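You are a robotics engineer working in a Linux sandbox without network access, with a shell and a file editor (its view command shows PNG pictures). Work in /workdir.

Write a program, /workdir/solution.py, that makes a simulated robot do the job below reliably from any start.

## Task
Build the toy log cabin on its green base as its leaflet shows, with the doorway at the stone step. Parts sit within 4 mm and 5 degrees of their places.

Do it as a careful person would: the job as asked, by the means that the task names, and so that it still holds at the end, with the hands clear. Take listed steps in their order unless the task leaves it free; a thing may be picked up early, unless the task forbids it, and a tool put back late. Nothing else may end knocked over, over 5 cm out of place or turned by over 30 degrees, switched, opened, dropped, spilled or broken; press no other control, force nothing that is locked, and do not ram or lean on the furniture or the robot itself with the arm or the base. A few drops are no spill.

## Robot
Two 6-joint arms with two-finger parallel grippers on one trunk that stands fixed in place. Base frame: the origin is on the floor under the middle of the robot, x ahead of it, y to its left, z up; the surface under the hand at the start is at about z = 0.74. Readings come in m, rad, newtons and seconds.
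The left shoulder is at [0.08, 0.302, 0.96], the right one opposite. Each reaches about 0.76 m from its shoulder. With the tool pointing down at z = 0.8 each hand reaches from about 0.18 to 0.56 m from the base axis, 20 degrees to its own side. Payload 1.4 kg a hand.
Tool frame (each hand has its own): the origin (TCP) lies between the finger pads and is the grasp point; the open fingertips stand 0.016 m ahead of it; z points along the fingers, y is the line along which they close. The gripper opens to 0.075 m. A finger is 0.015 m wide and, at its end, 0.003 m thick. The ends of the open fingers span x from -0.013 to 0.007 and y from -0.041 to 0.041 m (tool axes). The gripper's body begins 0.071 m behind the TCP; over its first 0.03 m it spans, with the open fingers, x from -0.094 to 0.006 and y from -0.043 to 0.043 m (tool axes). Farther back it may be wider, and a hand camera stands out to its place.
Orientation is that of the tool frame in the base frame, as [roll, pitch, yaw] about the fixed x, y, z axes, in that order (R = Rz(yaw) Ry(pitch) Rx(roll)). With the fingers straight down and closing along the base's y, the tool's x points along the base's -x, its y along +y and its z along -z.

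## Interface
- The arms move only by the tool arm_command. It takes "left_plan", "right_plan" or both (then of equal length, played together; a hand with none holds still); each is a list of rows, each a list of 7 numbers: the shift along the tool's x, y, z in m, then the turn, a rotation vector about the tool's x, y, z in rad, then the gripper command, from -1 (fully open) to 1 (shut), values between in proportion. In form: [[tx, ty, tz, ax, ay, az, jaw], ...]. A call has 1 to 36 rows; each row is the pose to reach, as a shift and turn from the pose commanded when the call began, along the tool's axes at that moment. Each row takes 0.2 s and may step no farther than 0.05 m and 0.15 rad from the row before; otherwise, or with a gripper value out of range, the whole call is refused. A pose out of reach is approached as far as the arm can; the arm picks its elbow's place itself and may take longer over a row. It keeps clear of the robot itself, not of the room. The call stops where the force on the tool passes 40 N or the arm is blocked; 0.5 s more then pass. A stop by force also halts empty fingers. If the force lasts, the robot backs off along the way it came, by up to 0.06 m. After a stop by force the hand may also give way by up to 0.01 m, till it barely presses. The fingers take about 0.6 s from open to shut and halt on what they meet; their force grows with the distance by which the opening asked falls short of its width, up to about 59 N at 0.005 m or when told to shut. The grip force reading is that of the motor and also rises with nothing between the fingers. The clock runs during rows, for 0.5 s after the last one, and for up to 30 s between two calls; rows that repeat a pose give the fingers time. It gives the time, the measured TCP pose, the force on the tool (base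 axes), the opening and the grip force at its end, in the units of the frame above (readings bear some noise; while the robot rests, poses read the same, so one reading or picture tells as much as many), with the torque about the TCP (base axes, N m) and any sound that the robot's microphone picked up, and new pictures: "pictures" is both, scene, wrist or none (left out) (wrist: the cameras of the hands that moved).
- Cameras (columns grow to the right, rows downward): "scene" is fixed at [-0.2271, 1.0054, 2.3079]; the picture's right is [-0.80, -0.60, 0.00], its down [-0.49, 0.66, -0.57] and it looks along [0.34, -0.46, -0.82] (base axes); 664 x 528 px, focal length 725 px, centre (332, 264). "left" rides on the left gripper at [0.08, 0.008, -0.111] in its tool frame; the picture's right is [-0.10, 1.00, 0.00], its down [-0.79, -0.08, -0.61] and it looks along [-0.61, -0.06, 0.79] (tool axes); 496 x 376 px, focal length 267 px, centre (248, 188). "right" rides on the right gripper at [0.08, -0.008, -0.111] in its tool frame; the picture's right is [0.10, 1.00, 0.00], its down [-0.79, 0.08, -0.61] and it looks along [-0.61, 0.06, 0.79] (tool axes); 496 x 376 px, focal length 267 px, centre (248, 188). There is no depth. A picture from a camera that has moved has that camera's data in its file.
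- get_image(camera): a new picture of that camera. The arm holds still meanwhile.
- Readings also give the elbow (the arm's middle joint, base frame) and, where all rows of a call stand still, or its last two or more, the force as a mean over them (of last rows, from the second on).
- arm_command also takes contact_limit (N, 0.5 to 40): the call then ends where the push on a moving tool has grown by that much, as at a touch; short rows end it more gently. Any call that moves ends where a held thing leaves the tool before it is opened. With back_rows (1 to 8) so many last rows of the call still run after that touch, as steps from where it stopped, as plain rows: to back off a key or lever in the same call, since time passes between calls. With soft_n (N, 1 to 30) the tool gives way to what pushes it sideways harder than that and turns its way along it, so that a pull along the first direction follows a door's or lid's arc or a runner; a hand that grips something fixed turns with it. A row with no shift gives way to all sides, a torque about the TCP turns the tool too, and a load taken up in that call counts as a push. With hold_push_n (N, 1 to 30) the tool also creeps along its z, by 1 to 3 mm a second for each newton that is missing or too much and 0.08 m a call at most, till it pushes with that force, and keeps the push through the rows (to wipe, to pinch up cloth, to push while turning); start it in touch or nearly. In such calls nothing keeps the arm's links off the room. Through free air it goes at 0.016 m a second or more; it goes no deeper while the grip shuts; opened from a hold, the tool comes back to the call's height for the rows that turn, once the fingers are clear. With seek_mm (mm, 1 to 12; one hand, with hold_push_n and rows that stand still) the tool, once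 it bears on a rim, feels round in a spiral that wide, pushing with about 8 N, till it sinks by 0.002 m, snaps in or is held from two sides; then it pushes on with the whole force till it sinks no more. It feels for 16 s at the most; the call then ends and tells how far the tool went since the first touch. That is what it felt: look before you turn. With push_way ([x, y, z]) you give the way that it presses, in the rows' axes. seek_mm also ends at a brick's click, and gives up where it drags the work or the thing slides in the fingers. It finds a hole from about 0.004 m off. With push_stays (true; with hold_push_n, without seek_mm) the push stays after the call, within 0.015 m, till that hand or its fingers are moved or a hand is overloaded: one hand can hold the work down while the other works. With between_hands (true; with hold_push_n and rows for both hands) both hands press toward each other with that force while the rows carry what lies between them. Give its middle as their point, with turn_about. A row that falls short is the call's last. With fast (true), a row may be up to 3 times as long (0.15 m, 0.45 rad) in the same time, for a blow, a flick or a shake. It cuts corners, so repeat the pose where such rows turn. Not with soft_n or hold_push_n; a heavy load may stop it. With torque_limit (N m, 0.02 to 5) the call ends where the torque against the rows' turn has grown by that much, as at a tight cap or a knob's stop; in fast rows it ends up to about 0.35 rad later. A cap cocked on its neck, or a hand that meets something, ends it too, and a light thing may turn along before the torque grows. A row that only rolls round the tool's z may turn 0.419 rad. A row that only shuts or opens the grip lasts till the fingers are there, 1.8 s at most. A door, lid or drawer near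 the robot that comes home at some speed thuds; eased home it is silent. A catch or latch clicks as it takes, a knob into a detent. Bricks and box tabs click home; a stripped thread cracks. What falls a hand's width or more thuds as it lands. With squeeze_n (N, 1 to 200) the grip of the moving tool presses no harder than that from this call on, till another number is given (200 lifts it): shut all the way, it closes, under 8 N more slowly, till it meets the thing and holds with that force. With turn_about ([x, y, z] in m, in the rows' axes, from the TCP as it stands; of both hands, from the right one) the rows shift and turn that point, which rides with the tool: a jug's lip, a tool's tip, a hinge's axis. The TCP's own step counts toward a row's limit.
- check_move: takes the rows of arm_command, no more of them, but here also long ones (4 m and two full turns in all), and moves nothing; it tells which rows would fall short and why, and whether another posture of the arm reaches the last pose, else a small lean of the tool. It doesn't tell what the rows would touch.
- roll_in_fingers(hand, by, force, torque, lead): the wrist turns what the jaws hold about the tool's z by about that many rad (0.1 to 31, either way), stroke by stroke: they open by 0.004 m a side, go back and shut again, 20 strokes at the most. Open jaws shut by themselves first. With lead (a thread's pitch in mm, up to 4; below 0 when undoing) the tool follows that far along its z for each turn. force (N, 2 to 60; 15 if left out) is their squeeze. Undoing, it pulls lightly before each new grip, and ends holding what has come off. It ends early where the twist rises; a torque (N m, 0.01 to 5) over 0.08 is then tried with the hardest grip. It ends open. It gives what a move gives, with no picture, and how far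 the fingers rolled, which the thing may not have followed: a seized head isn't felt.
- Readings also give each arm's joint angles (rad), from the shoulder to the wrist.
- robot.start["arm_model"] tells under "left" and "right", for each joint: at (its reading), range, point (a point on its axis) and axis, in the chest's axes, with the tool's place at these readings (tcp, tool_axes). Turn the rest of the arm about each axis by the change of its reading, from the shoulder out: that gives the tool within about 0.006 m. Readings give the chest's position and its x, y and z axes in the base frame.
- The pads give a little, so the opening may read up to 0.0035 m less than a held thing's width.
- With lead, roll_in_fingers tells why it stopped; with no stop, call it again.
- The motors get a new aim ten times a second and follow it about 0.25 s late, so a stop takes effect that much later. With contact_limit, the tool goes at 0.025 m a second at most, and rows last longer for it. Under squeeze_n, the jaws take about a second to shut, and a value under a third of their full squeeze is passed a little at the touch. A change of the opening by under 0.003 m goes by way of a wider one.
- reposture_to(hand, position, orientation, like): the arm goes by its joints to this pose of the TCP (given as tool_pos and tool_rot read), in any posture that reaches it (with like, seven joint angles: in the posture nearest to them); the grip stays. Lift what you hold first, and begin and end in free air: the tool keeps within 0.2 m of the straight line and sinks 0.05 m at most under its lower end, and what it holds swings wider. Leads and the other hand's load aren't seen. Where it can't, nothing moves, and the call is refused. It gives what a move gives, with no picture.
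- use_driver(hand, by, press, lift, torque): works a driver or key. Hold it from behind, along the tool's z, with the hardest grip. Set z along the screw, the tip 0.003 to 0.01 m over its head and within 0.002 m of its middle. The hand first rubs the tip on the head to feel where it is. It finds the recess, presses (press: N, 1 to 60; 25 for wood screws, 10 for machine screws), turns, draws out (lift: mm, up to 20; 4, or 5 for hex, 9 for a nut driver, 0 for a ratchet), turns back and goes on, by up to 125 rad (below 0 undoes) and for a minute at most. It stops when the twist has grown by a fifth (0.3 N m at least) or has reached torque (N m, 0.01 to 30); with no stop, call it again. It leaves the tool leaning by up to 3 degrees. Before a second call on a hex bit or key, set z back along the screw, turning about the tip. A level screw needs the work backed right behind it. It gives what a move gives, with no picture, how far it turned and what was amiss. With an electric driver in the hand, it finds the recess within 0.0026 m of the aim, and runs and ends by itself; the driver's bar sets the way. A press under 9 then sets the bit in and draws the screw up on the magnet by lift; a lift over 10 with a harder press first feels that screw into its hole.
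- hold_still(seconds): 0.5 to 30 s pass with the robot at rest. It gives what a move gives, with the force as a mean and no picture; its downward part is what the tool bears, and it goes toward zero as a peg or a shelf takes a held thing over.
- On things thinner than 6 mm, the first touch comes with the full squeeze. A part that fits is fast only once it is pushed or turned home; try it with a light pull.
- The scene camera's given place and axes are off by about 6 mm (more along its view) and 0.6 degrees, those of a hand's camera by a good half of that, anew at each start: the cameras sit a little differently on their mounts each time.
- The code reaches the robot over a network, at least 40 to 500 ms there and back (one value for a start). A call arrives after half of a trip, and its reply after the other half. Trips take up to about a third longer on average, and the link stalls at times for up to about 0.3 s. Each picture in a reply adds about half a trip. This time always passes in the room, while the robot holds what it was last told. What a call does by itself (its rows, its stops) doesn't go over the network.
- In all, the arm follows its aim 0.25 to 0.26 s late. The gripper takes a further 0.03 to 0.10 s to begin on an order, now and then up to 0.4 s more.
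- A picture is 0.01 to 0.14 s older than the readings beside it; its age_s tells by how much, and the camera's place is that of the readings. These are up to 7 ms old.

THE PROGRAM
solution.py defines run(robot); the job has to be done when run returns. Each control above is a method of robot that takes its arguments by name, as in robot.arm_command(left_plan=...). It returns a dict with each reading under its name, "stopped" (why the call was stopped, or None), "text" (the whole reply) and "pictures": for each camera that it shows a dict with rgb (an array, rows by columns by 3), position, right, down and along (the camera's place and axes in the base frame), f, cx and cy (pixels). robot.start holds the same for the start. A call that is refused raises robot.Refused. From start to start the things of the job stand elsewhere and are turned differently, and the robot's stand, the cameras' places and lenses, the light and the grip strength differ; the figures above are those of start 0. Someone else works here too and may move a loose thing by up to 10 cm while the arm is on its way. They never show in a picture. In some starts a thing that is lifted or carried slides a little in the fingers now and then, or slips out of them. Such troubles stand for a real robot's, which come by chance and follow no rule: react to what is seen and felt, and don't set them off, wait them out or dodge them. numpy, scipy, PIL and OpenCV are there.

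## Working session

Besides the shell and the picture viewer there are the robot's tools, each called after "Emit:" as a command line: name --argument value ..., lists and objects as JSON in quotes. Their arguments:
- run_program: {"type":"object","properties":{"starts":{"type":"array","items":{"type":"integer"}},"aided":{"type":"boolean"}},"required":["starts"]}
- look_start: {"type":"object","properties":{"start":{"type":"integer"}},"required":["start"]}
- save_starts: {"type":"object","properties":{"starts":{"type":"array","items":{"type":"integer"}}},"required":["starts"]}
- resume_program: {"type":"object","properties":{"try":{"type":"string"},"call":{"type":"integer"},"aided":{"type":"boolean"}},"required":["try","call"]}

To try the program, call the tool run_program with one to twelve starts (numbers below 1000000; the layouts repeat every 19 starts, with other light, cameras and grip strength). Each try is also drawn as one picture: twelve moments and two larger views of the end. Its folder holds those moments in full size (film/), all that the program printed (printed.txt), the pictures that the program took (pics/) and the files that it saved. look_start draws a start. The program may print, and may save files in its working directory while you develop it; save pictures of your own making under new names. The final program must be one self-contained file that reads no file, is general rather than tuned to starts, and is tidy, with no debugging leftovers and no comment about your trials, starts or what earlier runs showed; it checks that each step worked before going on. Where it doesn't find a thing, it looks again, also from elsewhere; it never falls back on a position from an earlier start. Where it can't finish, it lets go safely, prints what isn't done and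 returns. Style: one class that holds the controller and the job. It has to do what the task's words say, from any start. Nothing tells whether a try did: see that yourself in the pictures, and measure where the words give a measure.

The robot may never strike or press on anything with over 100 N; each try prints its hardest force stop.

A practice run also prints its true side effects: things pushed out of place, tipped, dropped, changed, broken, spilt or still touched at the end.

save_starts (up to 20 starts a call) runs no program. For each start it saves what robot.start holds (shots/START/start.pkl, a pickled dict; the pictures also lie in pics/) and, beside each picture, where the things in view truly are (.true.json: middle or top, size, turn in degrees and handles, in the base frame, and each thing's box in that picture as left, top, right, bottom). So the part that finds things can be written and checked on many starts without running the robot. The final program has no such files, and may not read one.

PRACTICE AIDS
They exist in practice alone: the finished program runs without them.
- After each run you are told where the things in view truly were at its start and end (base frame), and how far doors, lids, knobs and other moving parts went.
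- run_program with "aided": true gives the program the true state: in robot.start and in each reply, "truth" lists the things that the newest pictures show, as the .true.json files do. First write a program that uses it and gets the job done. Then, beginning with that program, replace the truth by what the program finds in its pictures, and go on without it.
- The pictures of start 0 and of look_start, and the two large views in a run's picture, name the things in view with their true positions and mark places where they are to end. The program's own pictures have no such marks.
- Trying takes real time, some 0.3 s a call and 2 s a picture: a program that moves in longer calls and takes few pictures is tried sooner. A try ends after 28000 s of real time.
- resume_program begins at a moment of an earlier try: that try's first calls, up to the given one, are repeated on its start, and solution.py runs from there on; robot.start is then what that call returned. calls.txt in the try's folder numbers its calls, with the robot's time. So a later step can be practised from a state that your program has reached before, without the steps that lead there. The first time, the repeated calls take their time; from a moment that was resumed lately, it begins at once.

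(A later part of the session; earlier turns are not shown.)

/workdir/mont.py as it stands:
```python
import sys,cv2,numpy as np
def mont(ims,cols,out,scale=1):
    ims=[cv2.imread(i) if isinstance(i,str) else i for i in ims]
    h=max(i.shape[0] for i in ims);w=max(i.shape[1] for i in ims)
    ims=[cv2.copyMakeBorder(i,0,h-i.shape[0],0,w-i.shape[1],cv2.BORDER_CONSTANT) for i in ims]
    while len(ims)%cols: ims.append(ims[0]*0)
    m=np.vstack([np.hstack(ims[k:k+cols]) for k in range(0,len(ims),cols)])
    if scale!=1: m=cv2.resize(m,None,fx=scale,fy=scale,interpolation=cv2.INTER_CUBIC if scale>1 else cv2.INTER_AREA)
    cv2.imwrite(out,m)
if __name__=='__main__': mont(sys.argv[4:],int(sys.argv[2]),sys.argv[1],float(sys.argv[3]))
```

```bash
cd /workdir && python3 - <<'E'
from mont import mont
R='runs/013_start3/st/%03d.jpg'
mont([R%n for n in (106,107,108,122)],2,'v/a.png',0.9)
E
awk '{split($1,a,"c"); if (a[2]>=314 && a[2]<=454) print}' runs/013_start3/log.txt | grep -v " drive \| travel " | grep -E "lower|seated|plan|refit|grip|seen|miss" | cut -c1-150 | head -230
```

```text
c314 p156 seen right 1.8s [-0.2  0.9  0.5 -0.1 -0.1  0. ]
c314 p156 seated gable [ 2.1 -0.4 -0.5 -0.1  0.3 -0.1] [-0.315, -0.768] 0.73
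c314 p156 seated gable [ 3.3  0.6 -0.2 -0.1  0.3  0.1] [0.058, -0.379] 0.88
c314 p156 plan ridge beam left 8.5 [0.645, 0.044] (-14, 0, 0, 45, 0, 30) seat 14
c316 p157 refit ridge beam 0.74 [-1.   0.6  0.   0.7 -0.   0.1]
c316 p157 refit ridge beam 0.74 [-0.8  0.6  0.   0.7 -0.   0.1]
c316 p157 refit ridge beam 0.74 [-1.4  0.5  0.   0.6 -0.   0. ]
c316 p157 seen left 3.2s [-0.3  0.5 -0.6 -0.1  0.  -0.1]
c316 p157 miss [-1.3  3.5 -0.8  0.2 -0.3  0. ] [-0.2  0.9 -0.1  0.1 -0.1  0. ]
c316 p157 miss [-1.3  3.5 -0.8  0.2 -0.3  0. ] [-0.2  0.9 -0.1  0.1 -0.1  0. ]
c316 p157 miss [27.4  3.4 28.6  0.2 -0.3  0. ] [11.   1.7 19.   0.1 -0.1  0. ]
c317 p157 miss [ 1.3  1.1 -0.2  0.1 -0.3 -0.2] [ 0.5  0.5 -0.1  0.1 -0.1 -0.1]
c317 p157 miss [ 1.3  1.1 -0.2  0.1 -0.3 -0.2] [ 0.5  0.5 -0.1  0.1 -0.1 -0.1]
c318 p157 gripped 11.4 of 12.0
c319 p158 seen left 0.8s [ 0.5 -1.8  0.9  0.3  0.  -0.1] held [0.4 0.2 0.1 0.3 0.2 0.2]
c320 p159 refit ridge beam 0.03 [18.4  0.1 -4.6  0.1 -3.9 -0.1]
c320 p159 refit ridge beam 0.42 [ 0.2  0.   0.  -0.2 -0.  -0. ]
c320 p159 refit ridge beam 0.29 [-0.8 -0.1 -0.3 -0.7 -2.   0. ]
c320 p159 refit ridge beam 0.4 [ 3.7  0.1  0.5  0.8 -0.4 -0.2]
c320 p159 refit ridge beam 0.07 [ 1.7 -0.1  5.4  0.4 -1.  -0.1]
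c320 p159 refit ridge beam 0.04 [-12.8   0.1  -0.9  -0.2  -1.1  -0.2]
c320 p159 refit ridge beam 0.06 [11.6 -0.3  1.9  0.6  1.4  0.2]
c320 p159 seen left 7.5s [ 0.8  0.7 -0.3 -0.1  0.1 -0.2] held [ 0.   0.1  0.3 -0.1 -0.1  0.1]
c320 p159 miss [-1.7 -3.2 -8.  -0.3  1.1 -0. ] [ -3.  -13.1  -4.   -0.6   1.7   0. ]
c320 p159 miss [-1.7 -3.2 -8.  -0.3  1.1 -0. ] [ -3.  -13.1  -4.   -0.6   1.7   0. ]
c321 p159 miss [ 0.1  1.4 -0.4  0.1  0.9 -0. ] [ 0.1  3.9 -0.2  0.   1.2 -0.2]
c322 p159 miss [ 0.2  1.2 -0.3  0.1  0.9 -0.1] [ 0.3  3.3 -0.2  0.   1.1 -0.2]
c323 p159 miss [ 0.4  1.  -0.3  0.1  0.9  0. ] [ 0.5  2.8 -0.1  0.   1.1 -0. ]
c324 p159 miss [-0.2 -0.3  0.2 -0.2  1.  -0. ] [-0.2 -0.7  0.1 -0.1  1.3 -0.1]
c325 p159 miss [ 0.  -0.3  0.2 -0.2  1.   0. ] [ 0.1 -0.9  0.1 -0.1  1.3  0.1]
c326 p160 refit ridge beam 0.11 [ 3.   0.1 -6.8  0.5 -3.4 -0. ]
c326 p160 refit ridge beam 0.42 [ 1.3  0.   0.2  0.3 -0.1 -0. ]
c326 p160 refit ridge beam 0.37 [-2.   0.2 -0.5  0.3 -1.8 -0.2]
c326 p160 refit ridge beam 0.31 [ 2.3  0.1  0.5  0.7  1.4 -0.1]
c326 p160 refit ridge beam 0.35 [ 1.3  0.   5.3  0.2  0.3 -0.1]
c326 p160 refit ridge beam 0.04 [-13.2   0.3  -0.5   0.1  -0.4  -0.3]
c326 p160 refit ridge beam 0.06 [14.3 -0.3 -0.2  0.9  0.4  0.3]
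c326 p160 seen left 7.5s [-0.2 -0.4  0.2  0.1 -0.1  0.1] held [ 0.5  0.1  0.2  0.2 -0.2  0. ]
c326 p160 miss [ 0.  -0.6  0.1 -0.5  1.   0.2] [ 0.  -1.7  0.1 -0.3  1.3  0.9]
c326 p160 miss [ 0.  -0.6  0.1 -0.5  1.   0.2] [ 0.  -1.7  0.1 -0.3  1.3  0.9]
c327 p160 miss [ 0.9  1.1 -0.4 -0.4  0.8 -0.1] [ 1.2  3.1 -0.2 -0.2  1.  -0.5]
c328 p160 miss [-0.3 -1.5  0.4 -0.8  1.1  0.1] [-0.4 -4.   0.2 -0.4  1.3  0.4]
c329 p160 miss [-0.2 -1.5  0.1 -0.8  1.   0.1] [-0.3 -4.2  0.1 -0.4  1.3  0.2]
c330 p160 miss [ 0.1 -0.1 -0.1 -0.5  1.   0.1] [ 0.2 -0.2 -0.  -0.3  1.2  0.2]
c331 p161 refit ridge beam 0.41 [ 3.2 -0.  -7.3  0.5 -4.9  0.1]
c331 p161 refit ridge beam 0.4 [ 1.   0.1  0.2  0.3 -0.1 -0.1]
c331 p161 refit ridge beam 0.42 [ 0.1  0.2 -0.2  0.1 -2.4 -0.1]
c331 p161 refit ridge beam 0.41 [ 1.6  0.1  0.3  0.3  0.4 -0.1]
c331 p161 refit ridge beam 0.35 [ 1.2 -0.   5.   0.1  0.2 -0. ]
c331 p161 refit ridge beam 0.04 [-13.5   0.3   0.1   0.    0.2  -0.3]
c331 p161 refit ridge beam 0.04 [14.1 -0.1 -0.1  0.6  0.1  0.2]
c331 p161 seen left 8.0s [-0.  0.  0.  0. -0. -0.] held [ 0.4  0.1  0.2  0.2 -0.2 -0. ]
c331 p161 miss [ 0.4 -0.2 -0.1 -0.5  1.   0.1] [ 0.5 -0.6 -0.  -0.2  1.2  0.5]
c331 p161 miss [ 0.4 -0.2 -0.1 -0.5  1.   0.1] [ 0.5 -0.6 -0.  -0.2  1.2  0.5]
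c335 p162 refit ridge beam 0.06 [ 1.6 -0.2 -7.3  0.2 -2.7  0.1]
c335 p162 refit ridge beam 0.4 [ 0.9  0.1  0.2  0.2 -0.1 -0.1]
c335 p162 refit ridge beam 0.37 [-4.2  0.3 -0.6  0.1 -1.  -0.3]
c335 p162 refit ridge beam 0.41 [ 1.1  0.1  0.3  0.2  0.5 -0.1]
c335 p162 refit ridge beam 0.36 [ 1.2 -0.1  4.9  0.   0.1 -0. ]
c335 p162 refit ridge beam 0.12 [-13.5   0.2  -0.   -0.1  -0.3  -0.2]
c335 p162 refit ridge beam 0.04 [12.9 -0.3  2.1  0.6  2.1  0.3]
c335 p162 seen left 8.2s [-0.4  0.3 -0.6 -0.  -0.1  0.1] held [ 0.4  0.1  0.2  0.1 -0.2 -0.1]
c335 p162 lower [-1.8 -1.1 15.8 -0.2 -0.3 -0.3] 0.41
c336 p163 refit ridge beam 0.34 [-5.7 -0.1 -8.3  0.1 -4.1  0. ]
c336 p163 refit ridge beam 0.4 [ 1.1  0.   0.2 -0.  -0.1 -0.1]
c336 p163 refit ridge beam 0.36 [ 0.2  0.1 -0.1  0.1 -2.4 -0.1]
c336 p163 refit ridge beam 0.41 [ 2.2 -0.1  0.4 -0.2  0.3 -0.1]
c336 p163 refit ridge beam 0.37 [ 0.9 -0.   4.7  0.1  0.1 -0. ]
c336 p163 refit ridge beam 0.22 [-13.1   0.2  -0.6  -0.   -0.6  -0.2]
c336 p163 refit ridge beam 0.04 [11.1 -0.6  1.8 -0.5  0.6  0.1]
c336 p163 seen left 7.2s [ 1.1 -0.6  0.4  0.1  0.1 -0.1] held [ 0.4  0.1  0.2  0.1 -0.2 -0.1]
c336 p163 miss [ 0.6 -1.7  1.6 -0.9  0.7  0.3] [ 1.1 -4.   0.8 -0.3  0.7  1.2]
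c336 p163 miss [ 0.6 -1.7  1.6 -0.9  0.7  0.3] [ 1.1 -4.   0.8 -0.3  0.7  1.2]
c337 p163 miss [ 1.6 -0.2 -0.7 -0.7  0.1  0.1] [ 2.2 -0.8 -0.3 -0.4  0.2  0.5]
c338 p163 miss [ 0.7  0.1 -0.  -0.9  0.5 -0.2] [ 1.   0.2 -0.  -0.4  0.6 -0.9]
c339 p164 refit ridge beam 0.24 [ 2.2 -0.  -7.5  0.3 -3.4  0.1]
c339 p164 refit ridge beam 0.41 [ 0.7  0.1  0.2  0.2 -0.1 -0.1]
c339 p164 refit ridge beam 0.42 [ 0.5  0.2 -0.1  0.  -2.5 -0.1]
c339 p164 refit ridge beam 0.53 [ 5.7  0.   0.8  0.5 -0.2  0. ]
c339 p164 refit ridge beam 0.37 [ 0.7 -0.   5.1  0.1  0.5 -0. ]
c339 p164 refit ridge beam 0.05 [-13.6   0.2  -0.5  -0.1  -0.2  -0.3]
c339 p164 refit ridge beam 0.05 [13.1 -0.2  2.3  0.6  2.3  0.3]
c339 p164 seen left 7.2s [-0.8  0.2 -0.5 -0.1 -0.1 -0. ] held [ 0.7  0.   0.8  0.5 -0.2  0. ]
c339 p164 miss [-4.6  0.1 -1.9 -1.4  0.6 -0.4] [-6.7 -0.6 -1.  -0.8  0.8 -1.5]
c339 p164 miss [-4.6  0.1 -1.9 -1.4  0.6 -0.4] [-6.7 -0.6 -1.  -0.8  0.8 -1.5]
c340 p164 miss [-1.6 -1.7  2.4 -2.3 -0.3 -0. ] [-2.  -3.6  1.2 -1.  -0.5 -0. ]
c341 p164 miss [-0.2 -1.3  0.8 -2.1 -0.8  0.1] [-0.2 -3.3  0.4 -1.  -1.   0.3]
c342 p164 miss [-0.5 -0.2  1.1 -1.9 -0.6  0. ] [-0.6 -0.1  0.6 -0.9 -0.8  0.2]
c343 p165 refit ridge beam 0.11 [ 2.4 -0.1  0.6  0.2 44.5 -0. ]
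c343 p165 refit ridge beam 0.43 [-3.4  0.  -0.3 -0.1  0.6 -0.1]
c343 p165 refit ridge beam 0.42 [-4.2  0.1 -0.4 -0.1  0.1 -0. ]
c343 p165 refit ridge beam 0.08 [ 3.4 -0.2  0.7  0.1  1.5  0.2]
c343 p165 refit ridge beam 0.36 [-3.5 -0.   4.4 -0.1  0.9 -0. ]
c343 p165 refit ridge beam 0.11 [-13.1   0.2   0.1  -0.1   0.1  -0.2]
c343 p165 refit ridge beam 0.07 [11.6 -0.3  2.1  0.2  2.7  0.3]
c343 p165 seen left 6.5s [ 0.2 -0.3  0.1  0.   0.  -0.1] held [-0.4 -0.   0.4  0.1 -0.1 -0. ]
c343 p165 miss [ 0.5 -0.7  1.6 -1.7 -0.7  0.1] [ 0.9 -1.3  0.8 -0.7 -1.   0.3]
c343 p165 miss [ 0.5 -0.7  1.6 -1.7 -0.7  0.1] [ 0.9 -1.3  0.8 -0.7 -1.   0.3]
c346 p166 refit ridge beam 1.0 [ 55.1  -0.   10.    0.  -11.5   0. ]
c346 p166 seen left 1.7s [ 0.1  0.2 -0.1  0.  -0.1  0. ] held [0. 0. 0. 0. 0. 0.]
c346 p166 lower [ 55.1   0.3  16.9   1.9 -10.8  -0.2] 1.0
c347 p167 seen left 0.9s [ 0.9  0.1  0.3 -0.   0.1 -0.1] held [0. 0. 0. 0. 0. 0.]
c348 p168 seen left 0.6s [-0.3  1.5 -2.1 -0.2 -0.1 -0.1] held [0. 0. 0. 0. 0. 0.]
c348 p168 miss [ -2.1  -1.5 -10.1  -0.6   0.3  -0.1] [-4.  -9.  -5.1 -0.9  1.  -0.4]
c348 p168 miss [ -2.1  -1.5 -10.1  -0.6   0.3  -0.1] [-4.  -9.  -5.1 -0.9  1.  -0.4]
c349 p168 miss [-0.1 -2.  -0.2 -1.5 -0.   0.1] [-0.2 -5.8 -0.1 -0.8 -0.   0.6]
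c350 p168 miss [ 1.4  2.1 -1.6 -0.5 -0.4 -0.1] [ 1.8  5.2 -0.8 -0.3 -0.4 -0.3]
c351 p168 miss [ 0.6  1.5 -1.1 -0.5 -0.1 -0. ] [ 0.8  3.7 -0.6 -0.3 -0.1 -0.2]
c352 p168 miss [-0.2 -0.2 -0.5 -1.   0.  -0.1] [-0.3 -0.8 -0.3 -0.5  0.1 -0.3]
c353 p169 seen left 1.1s [ 1.1 -0.5  0.6  0.1  0.1 -0.1] held [0. 0. 0. 0. 0. 0.]
c353 p169 miss [-0.5 -0.3  0.5 -1.2  0.1 -0.1] [-0.6 -0.6  0.3 -0.6  0.1 -0.4]
c353 p169 miss [-0.5 -0.3  0.5 -1.2  0.1 -0.1] [-0.6 -0.6  0.3 -0.6  0.1 -0.4]
c357 p170 seen left 0.9s [ 0.   0.2 -0.   0.  -0.1  0. ] held [0. 0. 0. 0. 0. 0.]
c357 p170 lower [-1.1 -2.  16.2  0.2  0.6 -0.1] 1.0
c358 p171 seen left 0.8s [ 0.5 -0.5  0.3  0.1  0.  -0.1] held [0. 0. 0. 0. 0. 0.]
c358 p171 miss [-0.8 -0.8  0.2 -1.4 -0.2  0.1] [-1.1 -2.2  0.1 -0.7 -0.2  0.2]
c358 p171 miss [-0.8 -0.8  0.2 -1.4 -0.2  0.1] [-1.1 -2.2  0.1 -0.7 -0.2  0.2]
c359 p171 miss [-0.7 -0.9  0.4 -1.5 -0.2 -0. ] [-1.  -2.5  0.2 -0.7 -0.2 -0. ]
c360 p171 miss [-0.5 -0.5  0.3 -1.4 -0.2  0. ] [-0.7 -1.4  0.1 -0.7 -0.3  0.1]
c361 p171 miss [-0.5 -0.5  0.3 -1.3 -0.2  0. ] [-0.7 -1.2  0.1 -0.7 -0.3  0.1]
c362 p172 seen left 0.8s [-1.   0.3 -0.3 -0.1 -0.1  0.1] held [0. 0. 0. 0. 0. 0.]
c362 p172 miss [-0.6 -0.1 -0.7 -1.3 -0.3  0. ] [-1.  -0.7 -0.3 -0.7 -0.3  0.1]
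c362 p172 miss [-0.6 -0.1 -0.7 -1.3 -0.3  0. ] [-1.  -0.7 -0.3 -0.7 -0.3  0.1]
c366 p173 seen left 1.2s [ 0.1 -0.4 -0.   0.1 -0.  -0. ] held [0. 0. 0. 0. 0. 0.]
c366 p173 lower [ 0.6  0.2  9.6  1.4  0.3 -0. ] 1.0
c367 p174 seen left 0.8s [ 1.1 -0.3  0.4  0.1  0.1 -0.1] held [0. 0. 0. 0. 0. 0.]
c367 p174 miss [-0.  -1.8  1.1 -2.7  0.3  0. ] [ 0.1 -4.8  0.6 -1.3  0.3  0.2]
c367 p174 miss [-0.  -1.8  1.1 -2.7  0.3  0. ] [ 0.1 -4.8  0.6 -1.3  0.3  0.2]
c368 p174 miss [ 0.8  1.1  0.6 -1.9  0.1  0.1] [ 1.2  3.5  0.3 -0.9  0.1  0.3]
c369 p174 miss [-0.   0.1  1.2 -2.1  0.4  0. ] [ 0.1  0.8  0.6 -1.   0.4  0.2]
c370 p175 seen left 1.0s [-0.7  0.5 -0.4 -0.1 -0.1  0. ] held [0. 0. 0. 0. 0. 0.]
c370 p175 miss [-0.1  0.5  0.4 -2.1  0.3 -0. ] [-0.   1.5  0.2 -1.   0.4 -0.1]
c370 p175 miss [-0.1  0.5  0.4 -2.1  0.3 -0. ] [-0.   1.5  0.2 -1.   0.4 -0.1]
c371 p175 miss [ 0.1  0.1  0.3 -2.3  0.3 -0.1] [ 0.1  0.3  0.2 -1.1  0.3 -0.4]
c372 p176 seen left 1.1s [ 0.1 -0.   0.1  0.   0.  -0. ] held [0. 0. 0. 0. 0. 0.]
c372 p176 miss [ 0.   0.2  0.4 -2.2  0.3 -0.1] [ 0.1  0.8  0.2 -1.1  0.4 -0.6]
c372 p176 miss [ 0.   0.2  0.4 -2.2  0.3 -0.1] [ 0.1  0.8  0.2 -1.1  0.4 -0.6]
c376 p177 seen left 0.7s [-0.2  0.2 -0.1 -0.  -0.1  0.1] held [0. 0. 0. 0. 0. 0.]
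c376 p177 lower [-1.7 -2.4 16.2  1.2  0.4 -0.1] 1.0
c377 p178 seen left 1.0s [ 0.6 -0.6  0.4  0.1  0.1 -0.1] held [0. 0. 0. 0. 0. 0.]
c377 p178 miss [-1.   1.  -0.5 -2.1 -0.1 -0.2] [-1.5  2.6 -0.2 -1.1 -0.1 -0.9]
c377 p178 miss [-1.   1.  -0.5 -2.1 -0.1 -0.2] [-1.5  2.6 -0.2 -1.1 -0.1 -0.9]
c378 p178 miss [-1.4 -0.2 -0.4 -2.4  0.1 -0.2] [-2.1 -0.7 -0.2 -1.2  0.1 -0.9]
c379 p178 miss [-1.9  1.5  0.3 -1.6  0.4  0.1] [-2.6  4.4  0.1 -0.8  0.5  0.4]
c380 p178 miss [-1.   0.6  0.1 -1.8  0.4  0.1] [-1.4  1.6  0.  -0.9  0.5  0.5]
c381 p178 miss [-0.7 -0.1 -0.3 -2.2  0.3 -0.1] [-1.1 -0.4 -0.1 -1.1  0.4 -0.2]
c382 p179 seen left 0.8s [-0.6  0.4 -0.3 -0.1 -0.1  0.1] held [0. 0. 0. 0. 0. 0.]
c382 p179 miss [-0.7  0.5 -0.8 -1.9  0.2 -0. ] [-1.1  1.1 -0.4 -1.   0.3 -0.1]
c382 p179 miss [-0.7  0.5 -0.8 -1.9  0.2 -0. ] [-1.1  1.1 -0.4 -1.   0.3 -0.1]
c386 p180 seen left 1.1s [ 0.3 -0.2 -0.2  0.   0.  -0. ] held [0. 0. 0. 0. 0. 0.]
c386 p180 lower [ 1.2 -0.3 10.2  2.  -0.3 -0. ] 1.0
c387 p181 seen left 0.8s [ 0.4  0.1  0.1  0.   0.  -0. ] held [0. 0. 0. 0. 0. 0.]
c388 p182 seen left 0.3s [ 0.1 -1.9  0.1  0.3  0.   0.2] held [0. 0. 0. 0. 0. 0.]
c388 p182 miss [ -4.7 -10.   -6.5  -0.4   1.    0.6] [-2.5 -7.  -1.6 -0.1  1.4  0.6]
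c388 p182 miss [ -4.7 -10.   -6.5  -0.4   1.    0.6] [-2.5 -7.  -1.6 -0.1  1.4  0.6]
c389 p182 miss [ 0.8 -2.5 -3.4 -0.1 -0.2  0.2] [-0.1 -1.7 -0.9 -0.   0.1  0.2]
c390 p182 miss [ 1.8 -1.5 -3.5  0.4 -0.5  0.4] [ 0.2 -1.  -0.9  0.1 -0.2  0.4]
c391 p183 seen left 0.4s [ 0.2  1.3  0.  -0.2  0.  -0. ] held [0. 0. 0. 0. 0. 0.]
c391 p183 miss [ 2.1 -0.7 -4.1  0.4 -0.6  0.3] [ 0.2 -0.4 -1.   0.1 -0.2  0.2]
c391 p183 miss [ 2.1 -0.7 -4.1  0.4 -0.6  0.3] [ 0.2 -0.4 -1.   0.1 -0.2  0.2]
c395 p184 seen left 0.2s [ 0.1  0.6 -0.  -0.1  0.  -0.1] held [0. 0. 0. 0. 0. 0.]
c395 p184 lower [-8.1  1.1  4.2 -0.3  2.6 -0.2] 1.0
c396 p185 seen left 0.3s [ 0.3 -0.3  0.   0.1  0.  -0. ] held [0. 0. 0. 0. 0. 0.]
c396 p185 miss [ 3.  -1.3  3.1  0.3 -1.3  0.2] [ 1.5 -0.9  0.8  0.1 -1.4  0.2]
c396 p185 miss [ 3.  -1.3  3.1  0.3 -1.3  0.2] [ 1.5 -0.9  0.8  0.1 -1.4  0.2]
c397 p185 miss [ 0.8  0.5  1.2  0.9 -0.6  0.2] [ 0.5  0.3  0.3  0.3 -0.6  0.2]
c398 p186 seen left 0.4s [-0.6  0.2  0.  -0.  -0.1  0.1] held [0. 0. 0. 0. 0. 0.]
c398 p186 miss [-0.6  0.5  2.2  1.  -0.1  0.3] [ 0.1  0.4  0.6  0.3 -0.3  0.3]
c398 p186 miss [-0.6  0.5  2.2  1.  -0.1  0.3] [ 0.1  0.4  0.6  0.3 -0.3  0.3]
c402 p187 seen left 0.3s [ 0.1 -0.1 -0.   0.   0.  -0. ] held [0. 0. 0. 0. 0. 0.]
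c402 p187 lower [-2.6 -0.6  2.7 -1.   0.8 -0.3] 1.0
c404 p188 refit ridge beam 0.94 [-59.8   0.5   0.    0.2   0.1  -0.3]
c404 p188 seen left 1.0s [ 0.1  0.1  0.5 -0.1 -0.   0.3]
c405 p189 seen left 1.7s [-5.8  1.2 -4.6 -0.7 -1.5  0.3]
c405 p189 seated gable [ 2.5  1.4 -0.8  0.1 -0.  -0.9] [-0.768, -0.741] 0.79
c406 p190 refit gable 0.64 [ 0.   0.4 -0.3 -0.  -0.2 -0.3]
c406 p190 refit gable 0.68 [-0.   0.7 -0.4  0.5 -0.1 -0.2]
c406 p190 refit gable 0.66 [-0.1  0.8 -0.4  0.8 -0.1 -0.1]
c406 p190 seen left 4.3s [ 2.5 -2.1  1.5  0.4  0.7  0. ]
c406 p190 seated gable [ 3.6  3.  -0.5 -0.3  0.  -0.4] [-0.478, -0.518] 0.62
c407 p191 seen left 1.8s [ 1.7 -1.2  0.3 -0.   0.   0.1]
c407 p191 seated gable [ 3.3  3.1 -0.4 -0.6  0.2 -0.1] [-0.283, -0.545] 0.72
c407 p191 plan gable right 0.0 [0.459, -0.071] (-14, 0, 0, 0, 0, 0) seat 13
c409 p192 seen right 2.0s [ 0.3  0.3  0.1  0.1 -0.1 -0.1]
c409 p192 miss [-1.8 -3.5  0.8  0.1 -0.   0.5] [-0.3 -0.9  0.1  0.  -0.   0.2]
c409 p192 miss [-1.8 -3.5  0.8  0.1 -0.   0.5] [-0.3 -0.9  0.1  0.  -0.   0.2]
c409 p192 miss [-1.7 -3.5 45.2  0.1 -0.   0.5] [-0.7 -1.8 30.1  0.  -0.   0.2]
c410 p192 miss [ 0.3 -0.1  0.7  0.4  1.1 -0.1] [ 0.1 -0.1  0.4  0.2  0.4 -0.1]
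c410 p192 miss [ 0.3 -0.1  0.7  0.4  1.1 -0.1] [ 0.1 -0.1  0.4  0.2  0.4 -0.1]
c411 p192 gripped 17.4 of 17.8
c412 p193 seen right 1.7s [-0.1  0.4  0.8  0.2 -0.2  0.1] held [ 0.3  0.1  0.9  0.  -0.3 -0.1]
c413 p194 refit gable 0.49 [ 1.1 -0.1 -2.6 -0.  -6.1  0. ]
c413 p194 refit gable 0.63 [ 0.  -0.1  0.4  0.1  0.1  0.1]
c413 p194 refit gable 0.07 [-2.2 -0.1  0.7  0.1 -1.8  0.1]
c413 p194 refit gable 0.13 [ 3.4 -0.2  1.  -0.   2.3  0.3]
c413 p194 refit gable 0.54 [ 0.5  0.   4.1 -0.1  0.6 -0.1]
c413 p194 refit gable 0.3 [-11.7   0.3   1.   -0.6  -1.   -0.4]
c413 p194 refit gable 0.22 [12.1  0.1 -1.2  0.   0.2 -0.1]
c413 p194 seen right 8.8s [-1.  -2.2 -0.2  0.1  0.   0.3] held [ 0.3 -0.1  0.9  0.1 -0.2 -0.1]
c413 p194 miss [-0.6 -5.  -8.3 -0.9  0.8  0.4] [ -3.8 -10.8  -4.2  -1.    1.7   0.9]
c413 p194 miss [-0.6 -5.  -8.3 -0.9  0.8  0.4] [ -3.8 -10.8  -4.2  -1.    1.7   0.9]
c414 p194 miss [-0.7 -0.9  1.1  0.4  0.7 -0. ] [-0.6 -1.2  0.6  0.3  0.6 -0.1]
c415 p194 miss [-1.  -0.5  1.9  0.5  0.8 -0.1] [-0.8 -0.3  0.9  0.4  0.6 -0.2]
c416 p195 seen right 1.9s [ 0.4  1.1  0.7 -0.1 -0.  -0.2] held [ 0.3  0.   0.8  0.  -0.1 -0. ]
c416 p195 miss [-1.1 -0.1  2.4  0.6  0.6 -0.2] [-0.7  0.6  1.2  0.5  0.4 -0.5]
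c416 p195 miss [-1.1 -0.1  2.4  0.6  0.6 -0.2] [-0.7  0.6  1.2  0.5  0.4 -0.5]
c420 p196 seen right 1.6s [-0.1  0.3 -0.5 -0.1 -0.1  0. ] held [ 0.2 -0.   0.6 -0.   0.  -0.1]
c420 p196 lower [ 0.5 -0.4  3.9 -0.8 -0.2  0.2] 0.78
c421 p197 seen right 1.9s [ 0.4  0.8  0.6 -0.  -0.  -0.1] held [ 0.2 -0.   0.6  0.   0.1 -0.1]
c421 p197 miss [-2.8 -1.4  0.8  0.2  1.  -0.1] [-3.6 -2.1  0.4  0.2  0.9 -0.3]
c421 p197 miss [-2.8 -1.4  0.8  0.2  1.  -0.1] [-3.6 -2.1  0.4  0.2  0.9 -0.3]
c422 p197 miss [-0.8 -0.8  0.9  0.2  0.5  0.1] [-0.9 -1.   0.4  0.2  0.5  0.1]
c423 p198 seen right 1.8s [-0.1 -0.6 -0.5  0.2 -0.1  0. ] held [ 0.2  0.   0.6  0.   0.  -0.1]
c423 p198 miss [-0.8 -1.5  0.3  0.1  0.5  0.1] [-1.  -2.4  0.2  0.1  0.5  0.2]
c423 p198 miss [-0.8 -1.5  0.3  0.1  0.5  0.1] [-1.  -2.4  0.2  0.1  0.5  0.2]
c424 p198 miss [-0.5 -0.5  0.3  0.4  0.5 -0.1] [-0.6 -0.8  0.1  0.3  0.5 -0.3]
c425 p199 seen right 1.9s [-0.2  0.4 -0.1 -0.1 -0.1  0. ] held [ 0.2  0.   0.6  0.   0.  -0.1]
c425 p199 miss [-0.2 -0.4  0.1  0.4  0.4 -0.1] [-0.3 -0.6  0.1  0.3  0.4 -0.3]
c425 p199 miss [-0.2 -0.4  0.1  0.4  0.4 -0.1] [-0.3 -0.6  0.1  0.3  0.4 -0.3]
c427 p200 seen right 1.7s [ 0.2 -0.   0.2  0.   0.   0. ] held [ 0.1 -0.   0.6 -0.   0.2 -0.1]
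c427 p200 lower [ 1.3  1.2 -0.3 -0.1 -0.7  0. ] 0.91
c429 p201 seen right 1.7s [ 0.   0.8  0.7 -0.  -0.1 -0. ]
c429 p201 seated gable [ 2.4  1.7 -1.  -0.2  0.4 -0.8] [-0.696, -1.244] 0.82
c429 p201 seated gable [ 3.2  1.  -0.4 -0.4  0.5  0.2] [-0.039, -0.68] 0.87
c429 p201 plan ridge beam right 0.1 [0.381, -0.254] (-14, 0, 0, 10, 0, 0) seat 14
c430 p202 seen right 0.5s [ 0.4 -0.2 -0.3  0.   0.1 -0.1]
c430 p202 miss [ 0.7 -0.1  2.1 -0.2  0.2 -0. ] [ 0.1 -0.   0.3 -0.1  0.1 -0. ]
c430 p202 miss [ 0.7 -0.1  2.1 -0.2  0.2 -0. ] [ 0.1 -0.   0.3 -0.1  0.1 -0. ]
c430 p202 miss [ 7.9 -0.  42.6 -0.2  0.2 -0. ] [ 3.2 -0.  28.4 -0.1  0.1 -0. ]
c431 p202 miss [-0.6  2.4  2.1 -0.3 -0.1 -0. ] [-0.2  1.2  1.4 -0.2 -0.  -0. ]
```

View /workdir/v/a.png

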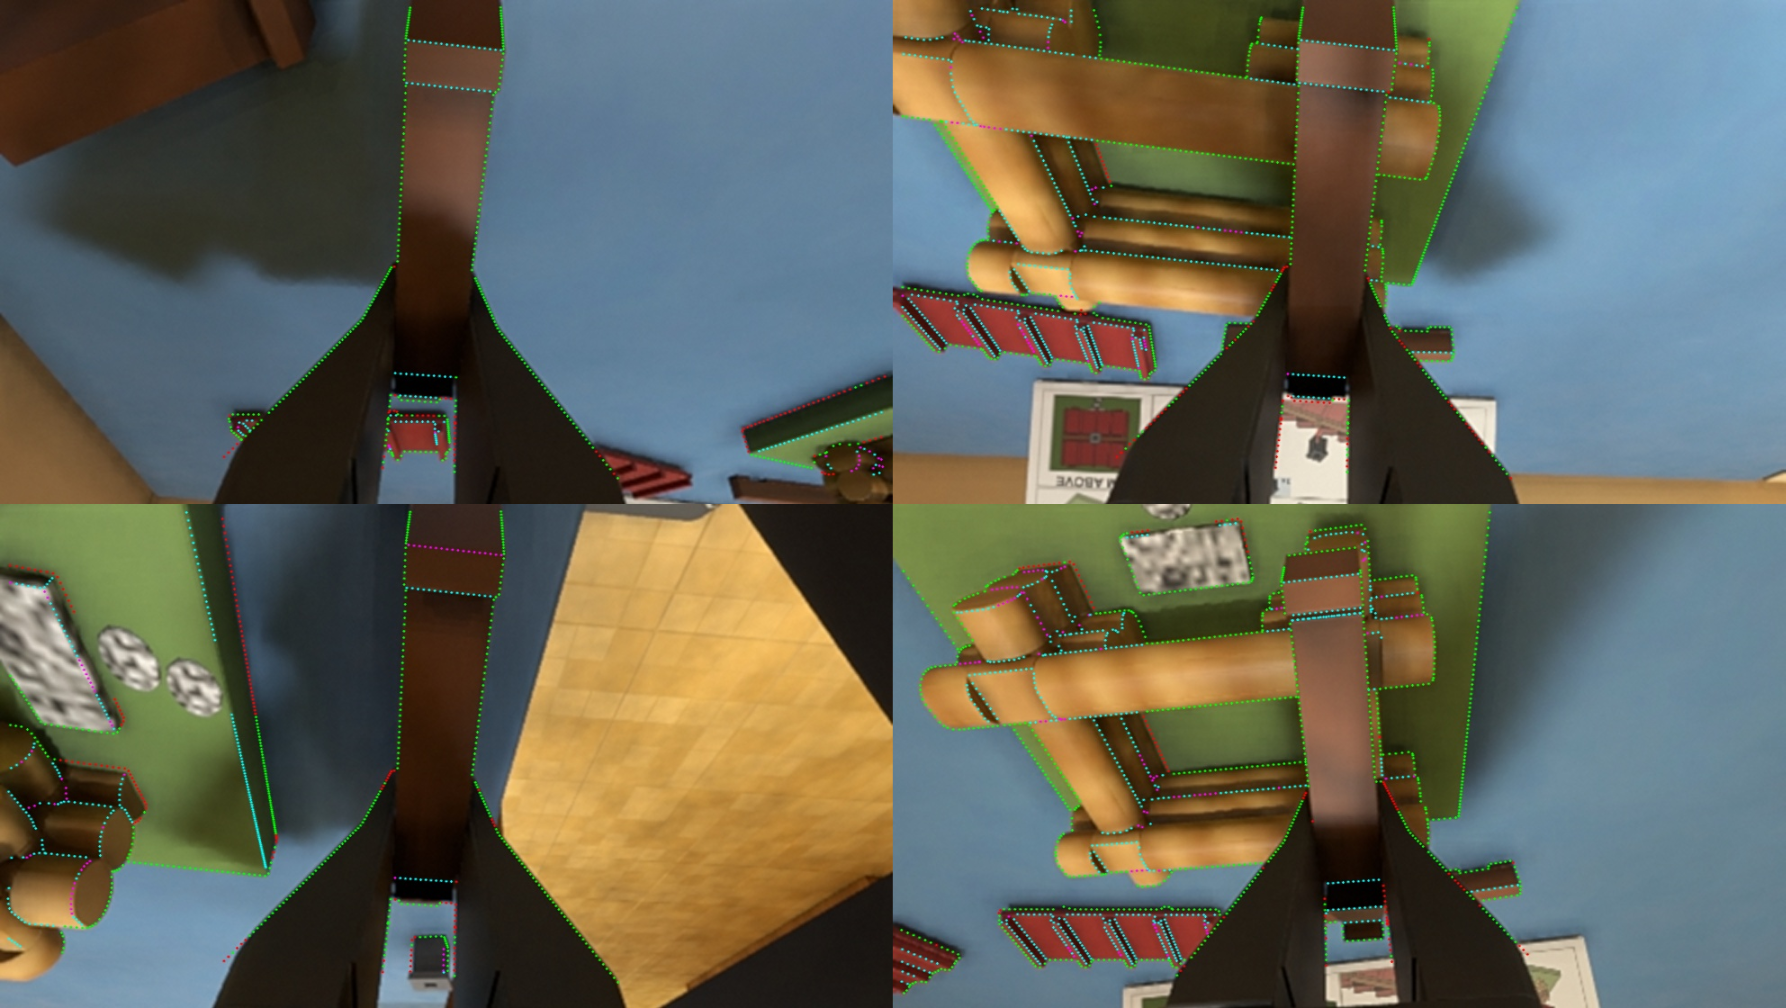

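```bash
cd /workdir && python3 - <<'E'
from mont import mont
R='runs/013_start3/st/%03d.jpg'
mont([R%n for n in (157,158,159,162,165,166)],2,'v/a.png',0.9)
E
```

```text
(no output)
```

View /workdir/v/a.png

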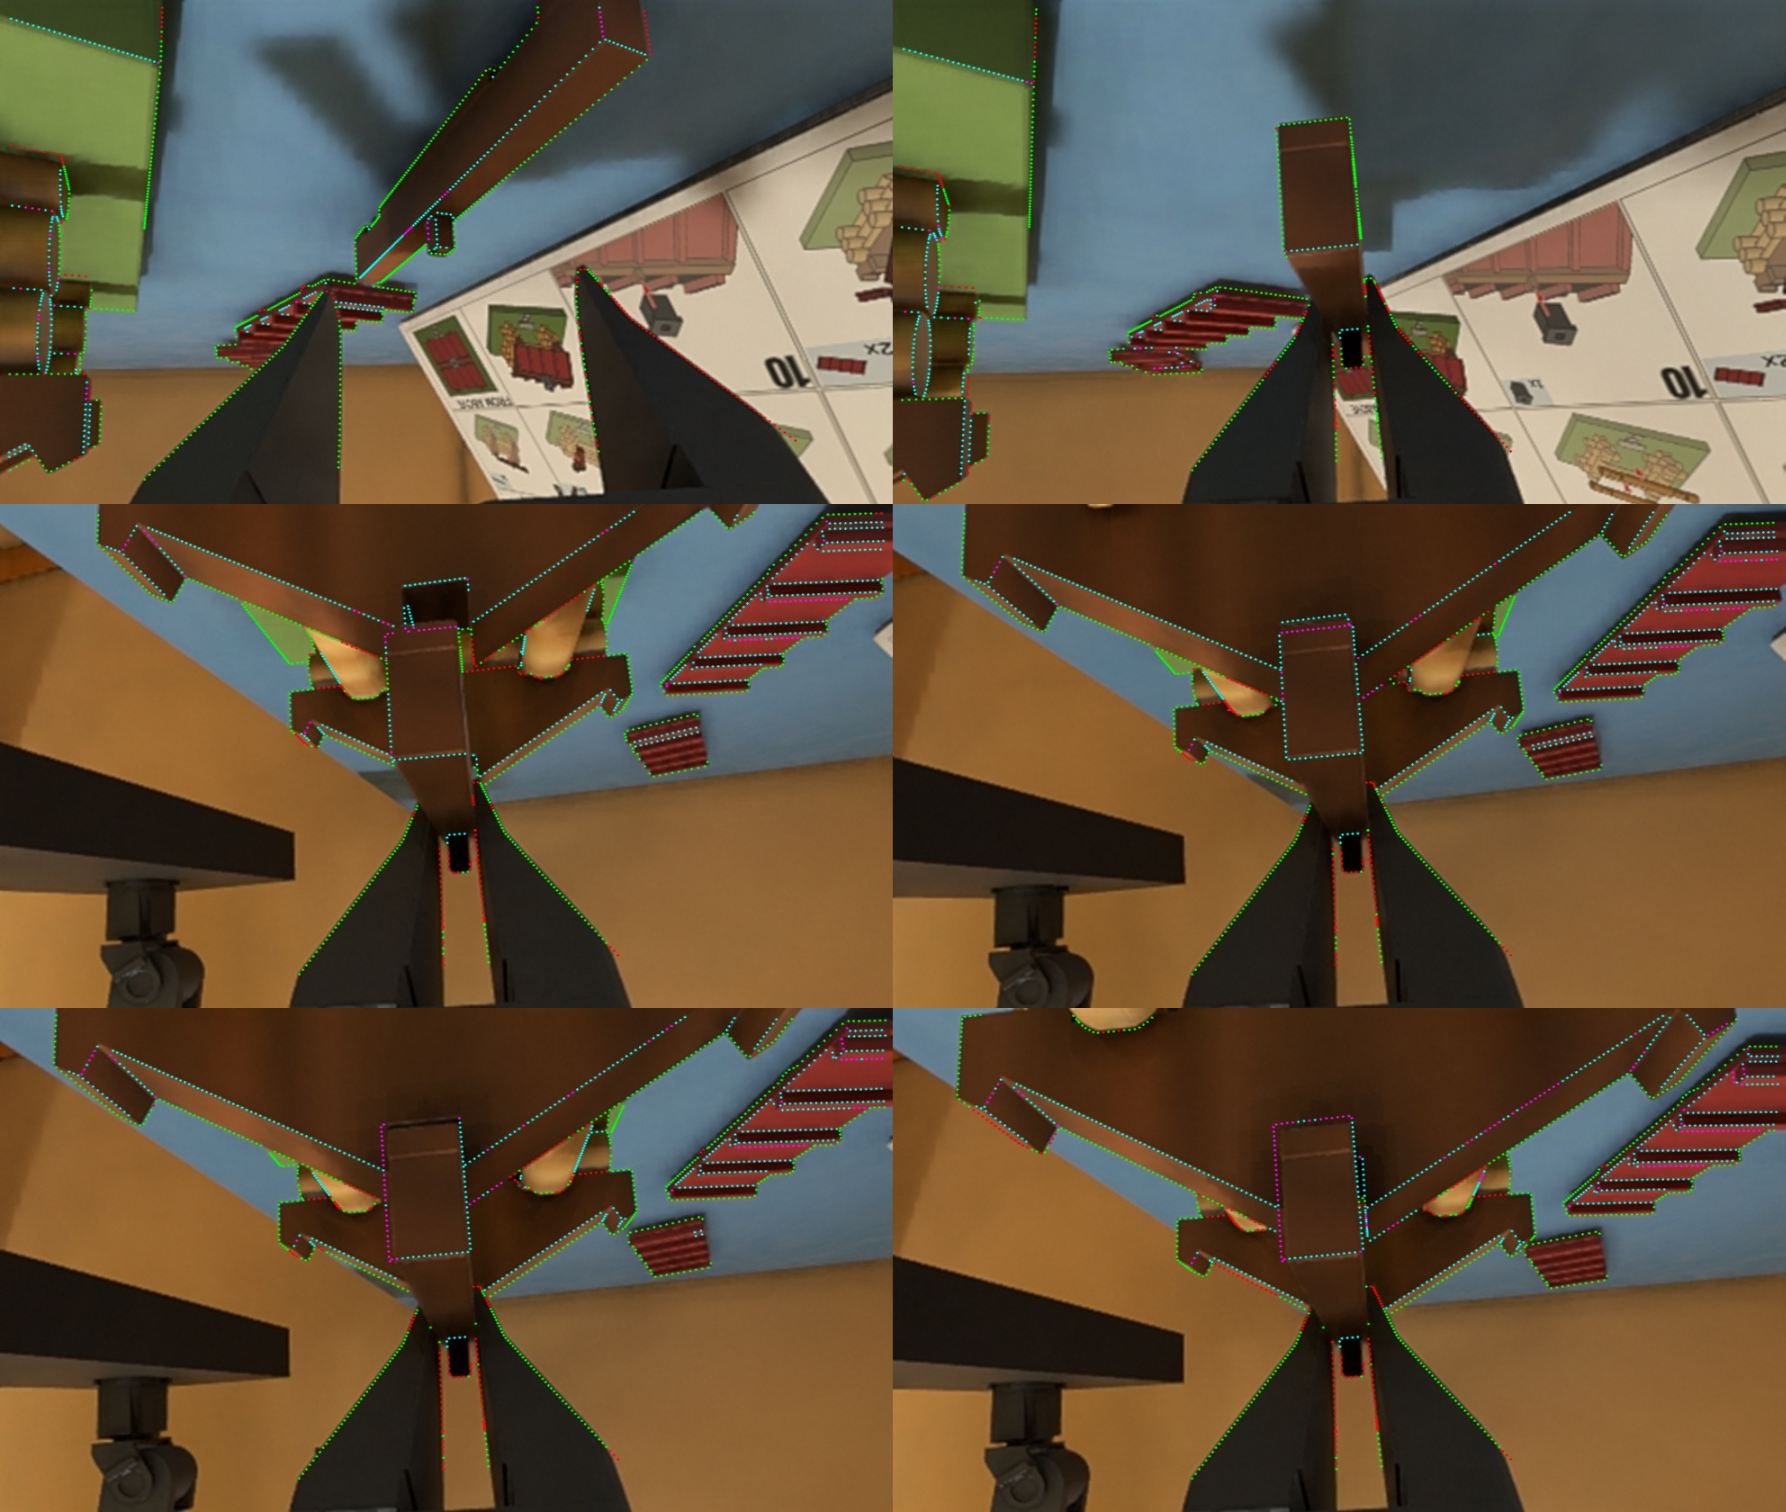

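```bash
cd /workdir && awk '{split($1,a,"c"); if (a[2]>=432) print}' runs/013_start3/log.txt | grep -E "lower|seated|plan|grip|forget" | cut -c1-150; echo; awk '{split($1,a,"c"); if (a[2]>=287) print}' runs/013_start1/log.txt | grep -E "lower|seated|plan|grip|forget" | cut -c1-150
```

```text
c433 p202 gripped 11.6 of 12.0
c447 p207 lower [-0.5  0.8  6.6  0.6  0.5  0.2] 0.8
c452 p209 lower [-0.7  0.9 -1.5  1.   0.9  0.1] 0.82
c454 p210 seated ridge beam [-1.7  3.2  0.1 -0.6 -0.1 -0.5] [0.017, 0.169] 0.99
c454 p210 plan roof panel right 2.7 [0.646, -0.424] (0, 0, 90, 50, 0, 0) seat 15
c455 p211 plan roof panel right 3.3 [0.646, -0.424] (0, -15, 90, 50, 0, 0) seat 15
c456 p212 plan roof panel right 3.5 [0.644, -0.424] (0, -15, 90, 45, 0, 0) seat 15
c459 p213 gripped 5.1 of 5.4
c480 p219 lower [0.9 1.6 3.4 1.3 0.1 0.1] 0.39
c487 p222 lower [-0.4  0.2  1.4  1.7  0.  -0.4] 0.75
c490 p224 seated roof panel [-2.7  3.4 -1.2 -0.1 -0.1 -0.4] [0.417, 0.249] 0.61
c491 p225 seated roof panel [-2.5  3.2 -1.6 -0.2 -0.2 -0.4] [-0.08, -0.106] 0.81
c491 p225 plan roof panel right 2.7 [0.503, -0.019] (0, 0, 90, 50, 0, 0) seat 15
c492 p226 plan roof panel right 3.2 [0.502, -0.019] (0, 0, 90, 55, 0, 0) seat 15
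c493 p227 plan roof panel right 3.3 [0.502, -0.019] (0, -15, 90, 50, 0, 0) seat 15
c498 p228 gripped 4.8 of 5.4
c509 p233 lower [-0.9  1.6  1.   0.8  0.1 -0.2] 0.64
c512 p235 seated roof panel [-2.5  2.9 -1.3  0.   0.1 -0.1] [0.525, -0.131] 0.7
c513 p236 seated roof panel [-2.7  2.7 -1.7 -0.3 -0.1 -0.1] [-0.035, -0.344] 0.85
c513 p236 plan roof panel right 2.7 [0.503, -0.019] (0, 0, 90, 50, 0, 0) seat 15
c514 p237 plan roof panel right 3.2 [0.503, -0.019] (0, 0, 90, 55, 0, 0) seat 15
c517 p238 gripped 4.9 of 5.4
c527 p242 lower [-0.1  0.7  1.4  1.4  0.  -0.1] 0.67
c530 p244 seated roof panel [-1.6  2.7 -1.4 -0.   0.1 -0. ] [0.272, -0.339] 0.61
c530 p244 plan roof panel right 0.8 [0.651, -0.183] (0, 0, 90, 30, 0, 0) seat 16
c535 p246 gripped 5.1 of 5.4
c544 p250 lower [-1.  -0.7  1.   1.1 -0.3  0.7] 0.91
c546 p251 seated roof panel [-2.7  1.7  1.1 -0.8 -0.3  0.1] [-0.846, 0.131] 0.86
c546 p251 seated roof panel [-1.6  2.3 -1.5  0.1 -0.1  0.2] [0.011, -0.263] 1.0
c546 p251 plan chimney left 0.8 [0.297, 0.23] (0, 0, 0, -20, 0, 0) seat 17
c551 p252 gripped 25.3 of 26.0
c576 p260 lower [-0.5 -0.2 12.4  0.5 -2.3 -1.9] 0.8
c583 p263 lower [-0.  -0.7 12.4  1.5 -2.4 -1.4] 0.86
c593 p266 lower [ 0.8  0.  11.8  1.3 -2.5 -1.6] 0.83
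c601 p269 lower [ 0.6 -0.5 12.   0.7 -1.4 -1.6] 0.86
c611 p272 lower [ 0.3 -0.  11.8 -1.1 -1.5 -0.7] 0.82
c618 p276 lower [ 0.7  2.3  1.4 -0.1 -0.7  1.8] 1.0
c621 p278 seated roof panel [-2.8  1.7  1.2  0.8 -0.4 -0.4] [-0.466, 0.606] 0.71
c622 p279 seated roof panel [-2.8  2.6 -1.5 -0.3 -0.  -0.2] [0.02, -0.285] 0.84
c623 p280 seated roof panel [-2.1  3.  -1.4 -0.3  0.  -0.4] [0.247, -0.131] 0.81
c623 p280 plan roof panel right 2.8 [0.505, -0.02] (0, 0, 90, 50, 0, 0) seat 15
c628 p281 gripped 4.9 of 5.4
c634 p285 lower [ 1.2  0.2  4.5  1.3 -0.1  0.2] 0.75
c649 p289 lower [ 0.5  0.2  1.4  1.8  0.2 -0.3] 0.63
c652 p291 forget chimney
c652 p291 seated roof panel [-1.5  3.4 -1.1 -0.3 -0.1 -0.1] [0.459, 0.258] 0.83
c653 p292 seated roof panel [-1.3  3.3 -1.4 -0.4 -0.3 -0.3] [-0.093, 0.063] 0.86
c654 p293 plan roof panel right 2.8 [0.505, -0.018] (0, 0, 90, 50, 0, 0) seat 15
c655 p294 plan roof panel right 3.2 [0.505, -0.018] (0, 0, 90, 55, 0, 0) seat 15
c660 p295 gripped 4.6 of 5.4
c672 p300 lower [-0.5  1.3  1.2  0.6 -0.1 -0.4] 0.82
c674 p301 seated roof panel [-2.5  2.7 -1.1 -0.3 -0.2 -0.4] [0.294, 0.338] 0.78
c675 p302 seated roof panel [-2.5  3.5 -0.9 -0.2 -0.  -0.1] [0.607, 0.321] 0.88
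c676 p303 seated roof panel [-2.3  3.3 -1.4 -0.3 -0.3 -0.3] [-0.105, 0.14] 0.86
c676 p303 plan roof panel right 2.8 [0.504, -0.019] (0, 0, 90, 50, 0, 0) seat 15

c287 p127 seated ridge beam [-2.8  0.1 -0.3 -0.   0.2  0.7] [-0.048, -0.39] 0.85
c287 p127 plan roof panel right 1.6 [0.565, -0.253] (0, 0, 90, 40, 0, 0) seat 15
c292 p128 gripped 5.0 of 5.4
c299 p132 lower [ 0.3  1.8  1.1  1.2 -0.   0.3] 0.38
c301 p133 seated roof panel [ 3.6  1.4  0.  -0.1  0.3  0.6] [0.453, 0.379] 0.6
c302 p134 seated roof panel [3.6 1.5 0.1 0.  0.3 0.6] [0.46, 0.489] 0.84
c303 p135 seated roof panel [3.9 0.8 0.1 0.4 0.2 0.3] [0.495, 0.655] 0.75
c303 p135 plan roof panel left 0.0 [0.43, 0.006] (0, 0, 90, 0, 0, 0) seat 15
c308 p136 gripped 5.1 of 5.4
c314 p140 lower [ 1.6  0.1  1.2  0.3 -1.2  0.1] 0.46
c317 p142 seated roof panel [ 4.4  1.1 -0.2 -1.  -0.7  1. ] [-0.813, 1.177] 0.57
c318 p143 seated roof panel [ 5.   0.8 -0.3  0.5  0.2  0.7] [0.023, 0.313] 0.79
c318 p143 plan roof panel left 0.0 [0.428, 0.006] (0, 0, 90, 0, 0, 0) seat 15
c322 p144 gripped 5.1 of 5.4
c333 p149 lower [ 1.4  1.   0.8  0.3 -0.8  0.2] 0.46
c336 p151 seated roof panel [ 4.3  1.3 -0.4 -0.7  0.1  1.1] [-0.28, 0.261] 0.56
c337 p152 seated roof panel [ 4.6  0.9 -0.4  0.4  0.2  0.6] [-0.11, 0.272] 0.78
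c337 p152 plan roof panel left 0.0 [0.428, 0.006] (0, 0, 90, 0, 0, 0) seat 15
c341 p153 gripped 5.0 of 5.4
c349 p157 lower [ 1.6  0.4  0.3  0.8 -0.6  0.2] 0.44
c353 p160 seated roof panel [ 4.7  0.8 -0.4  0.5  0.3  0.6] [-0.048, 0.155] 0.79
c354 p161 seated roof panel [ 5.1  0.3 -0.9  0.2  0.2  0.9] [-0.631, -0.227] 0.57
c354 p161 plan roof panel left 0.0 [0.427, 0.006] (0, 0, 90, 0, 0, 0) seat 15
c357 p162 gripped 4.9 of 5.4
c364 p166 lower [ 0.9  1.2  0.4  1.2 -0.8  0.1] 0.45
c367 p168 seated roof panel [ 3.   1.2  0.2 -0.8 -1.1  1.1] [-0.853, 2.114] 0.55
c367 p168 plan roof panel right 6.3 [0.785, -0.275] (0, -26, 90, 50, 0, 0) seat 16
c374 p171 plan roof panel right 8.6 [0.788, -0.276] (0, -26, 90, 50, 0, 0) seat 16
c375 p172 plan roof panel right 9.1 [0.788, -0.276] (-38, -26, 90, 50, 0, 0) [0.51, -0.24]
c376 p173 plan roof panel right 9.3 [0.788, -0.276] (0, -26, 90, 50, 0, -15) seat 16
c377 p174 plan roof panel right 10.6 [0.788, -0.276] (0, -26, 90, 50, 0, 0) seat 16
c378 p175 plan roof panel right 10.8 [0.788, -0.276] (-76, -26, 90, 50, 0, 0) [0.43, -0.36]
c379 p176 plan roof panel right 11.1 [0.788, -0.276] (-38, -26, 90, 50, 0, 0) [0.47, -0.28]
c380 p177 plan roof panel right 11.3 [0.788, -0.276] (0, -26, 90, 50, 0, -15) seat 16
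c381 p178 plan roof panel right 12.2 [0.788, -0.276] (-38, -26, 90, 50, 0, -15) [0.55, -0.36]
c384 p180 plan roof panel right 12.6 [0.788, -0.276] (0, -26, 90, 50, 0, 0) seat 16
c393 p183 plan roof panel right 12.9 [0.791, -0.273] (-76, -26, 90, 50, 0, 0) [0.51, -0.36]
c394 p184 plan roof panel right 12.9 [0.79, -0.278] (-76, -26, 90, 45, 0, 0) [0.51, -0.32]
c395 p185 forget roof panel
```

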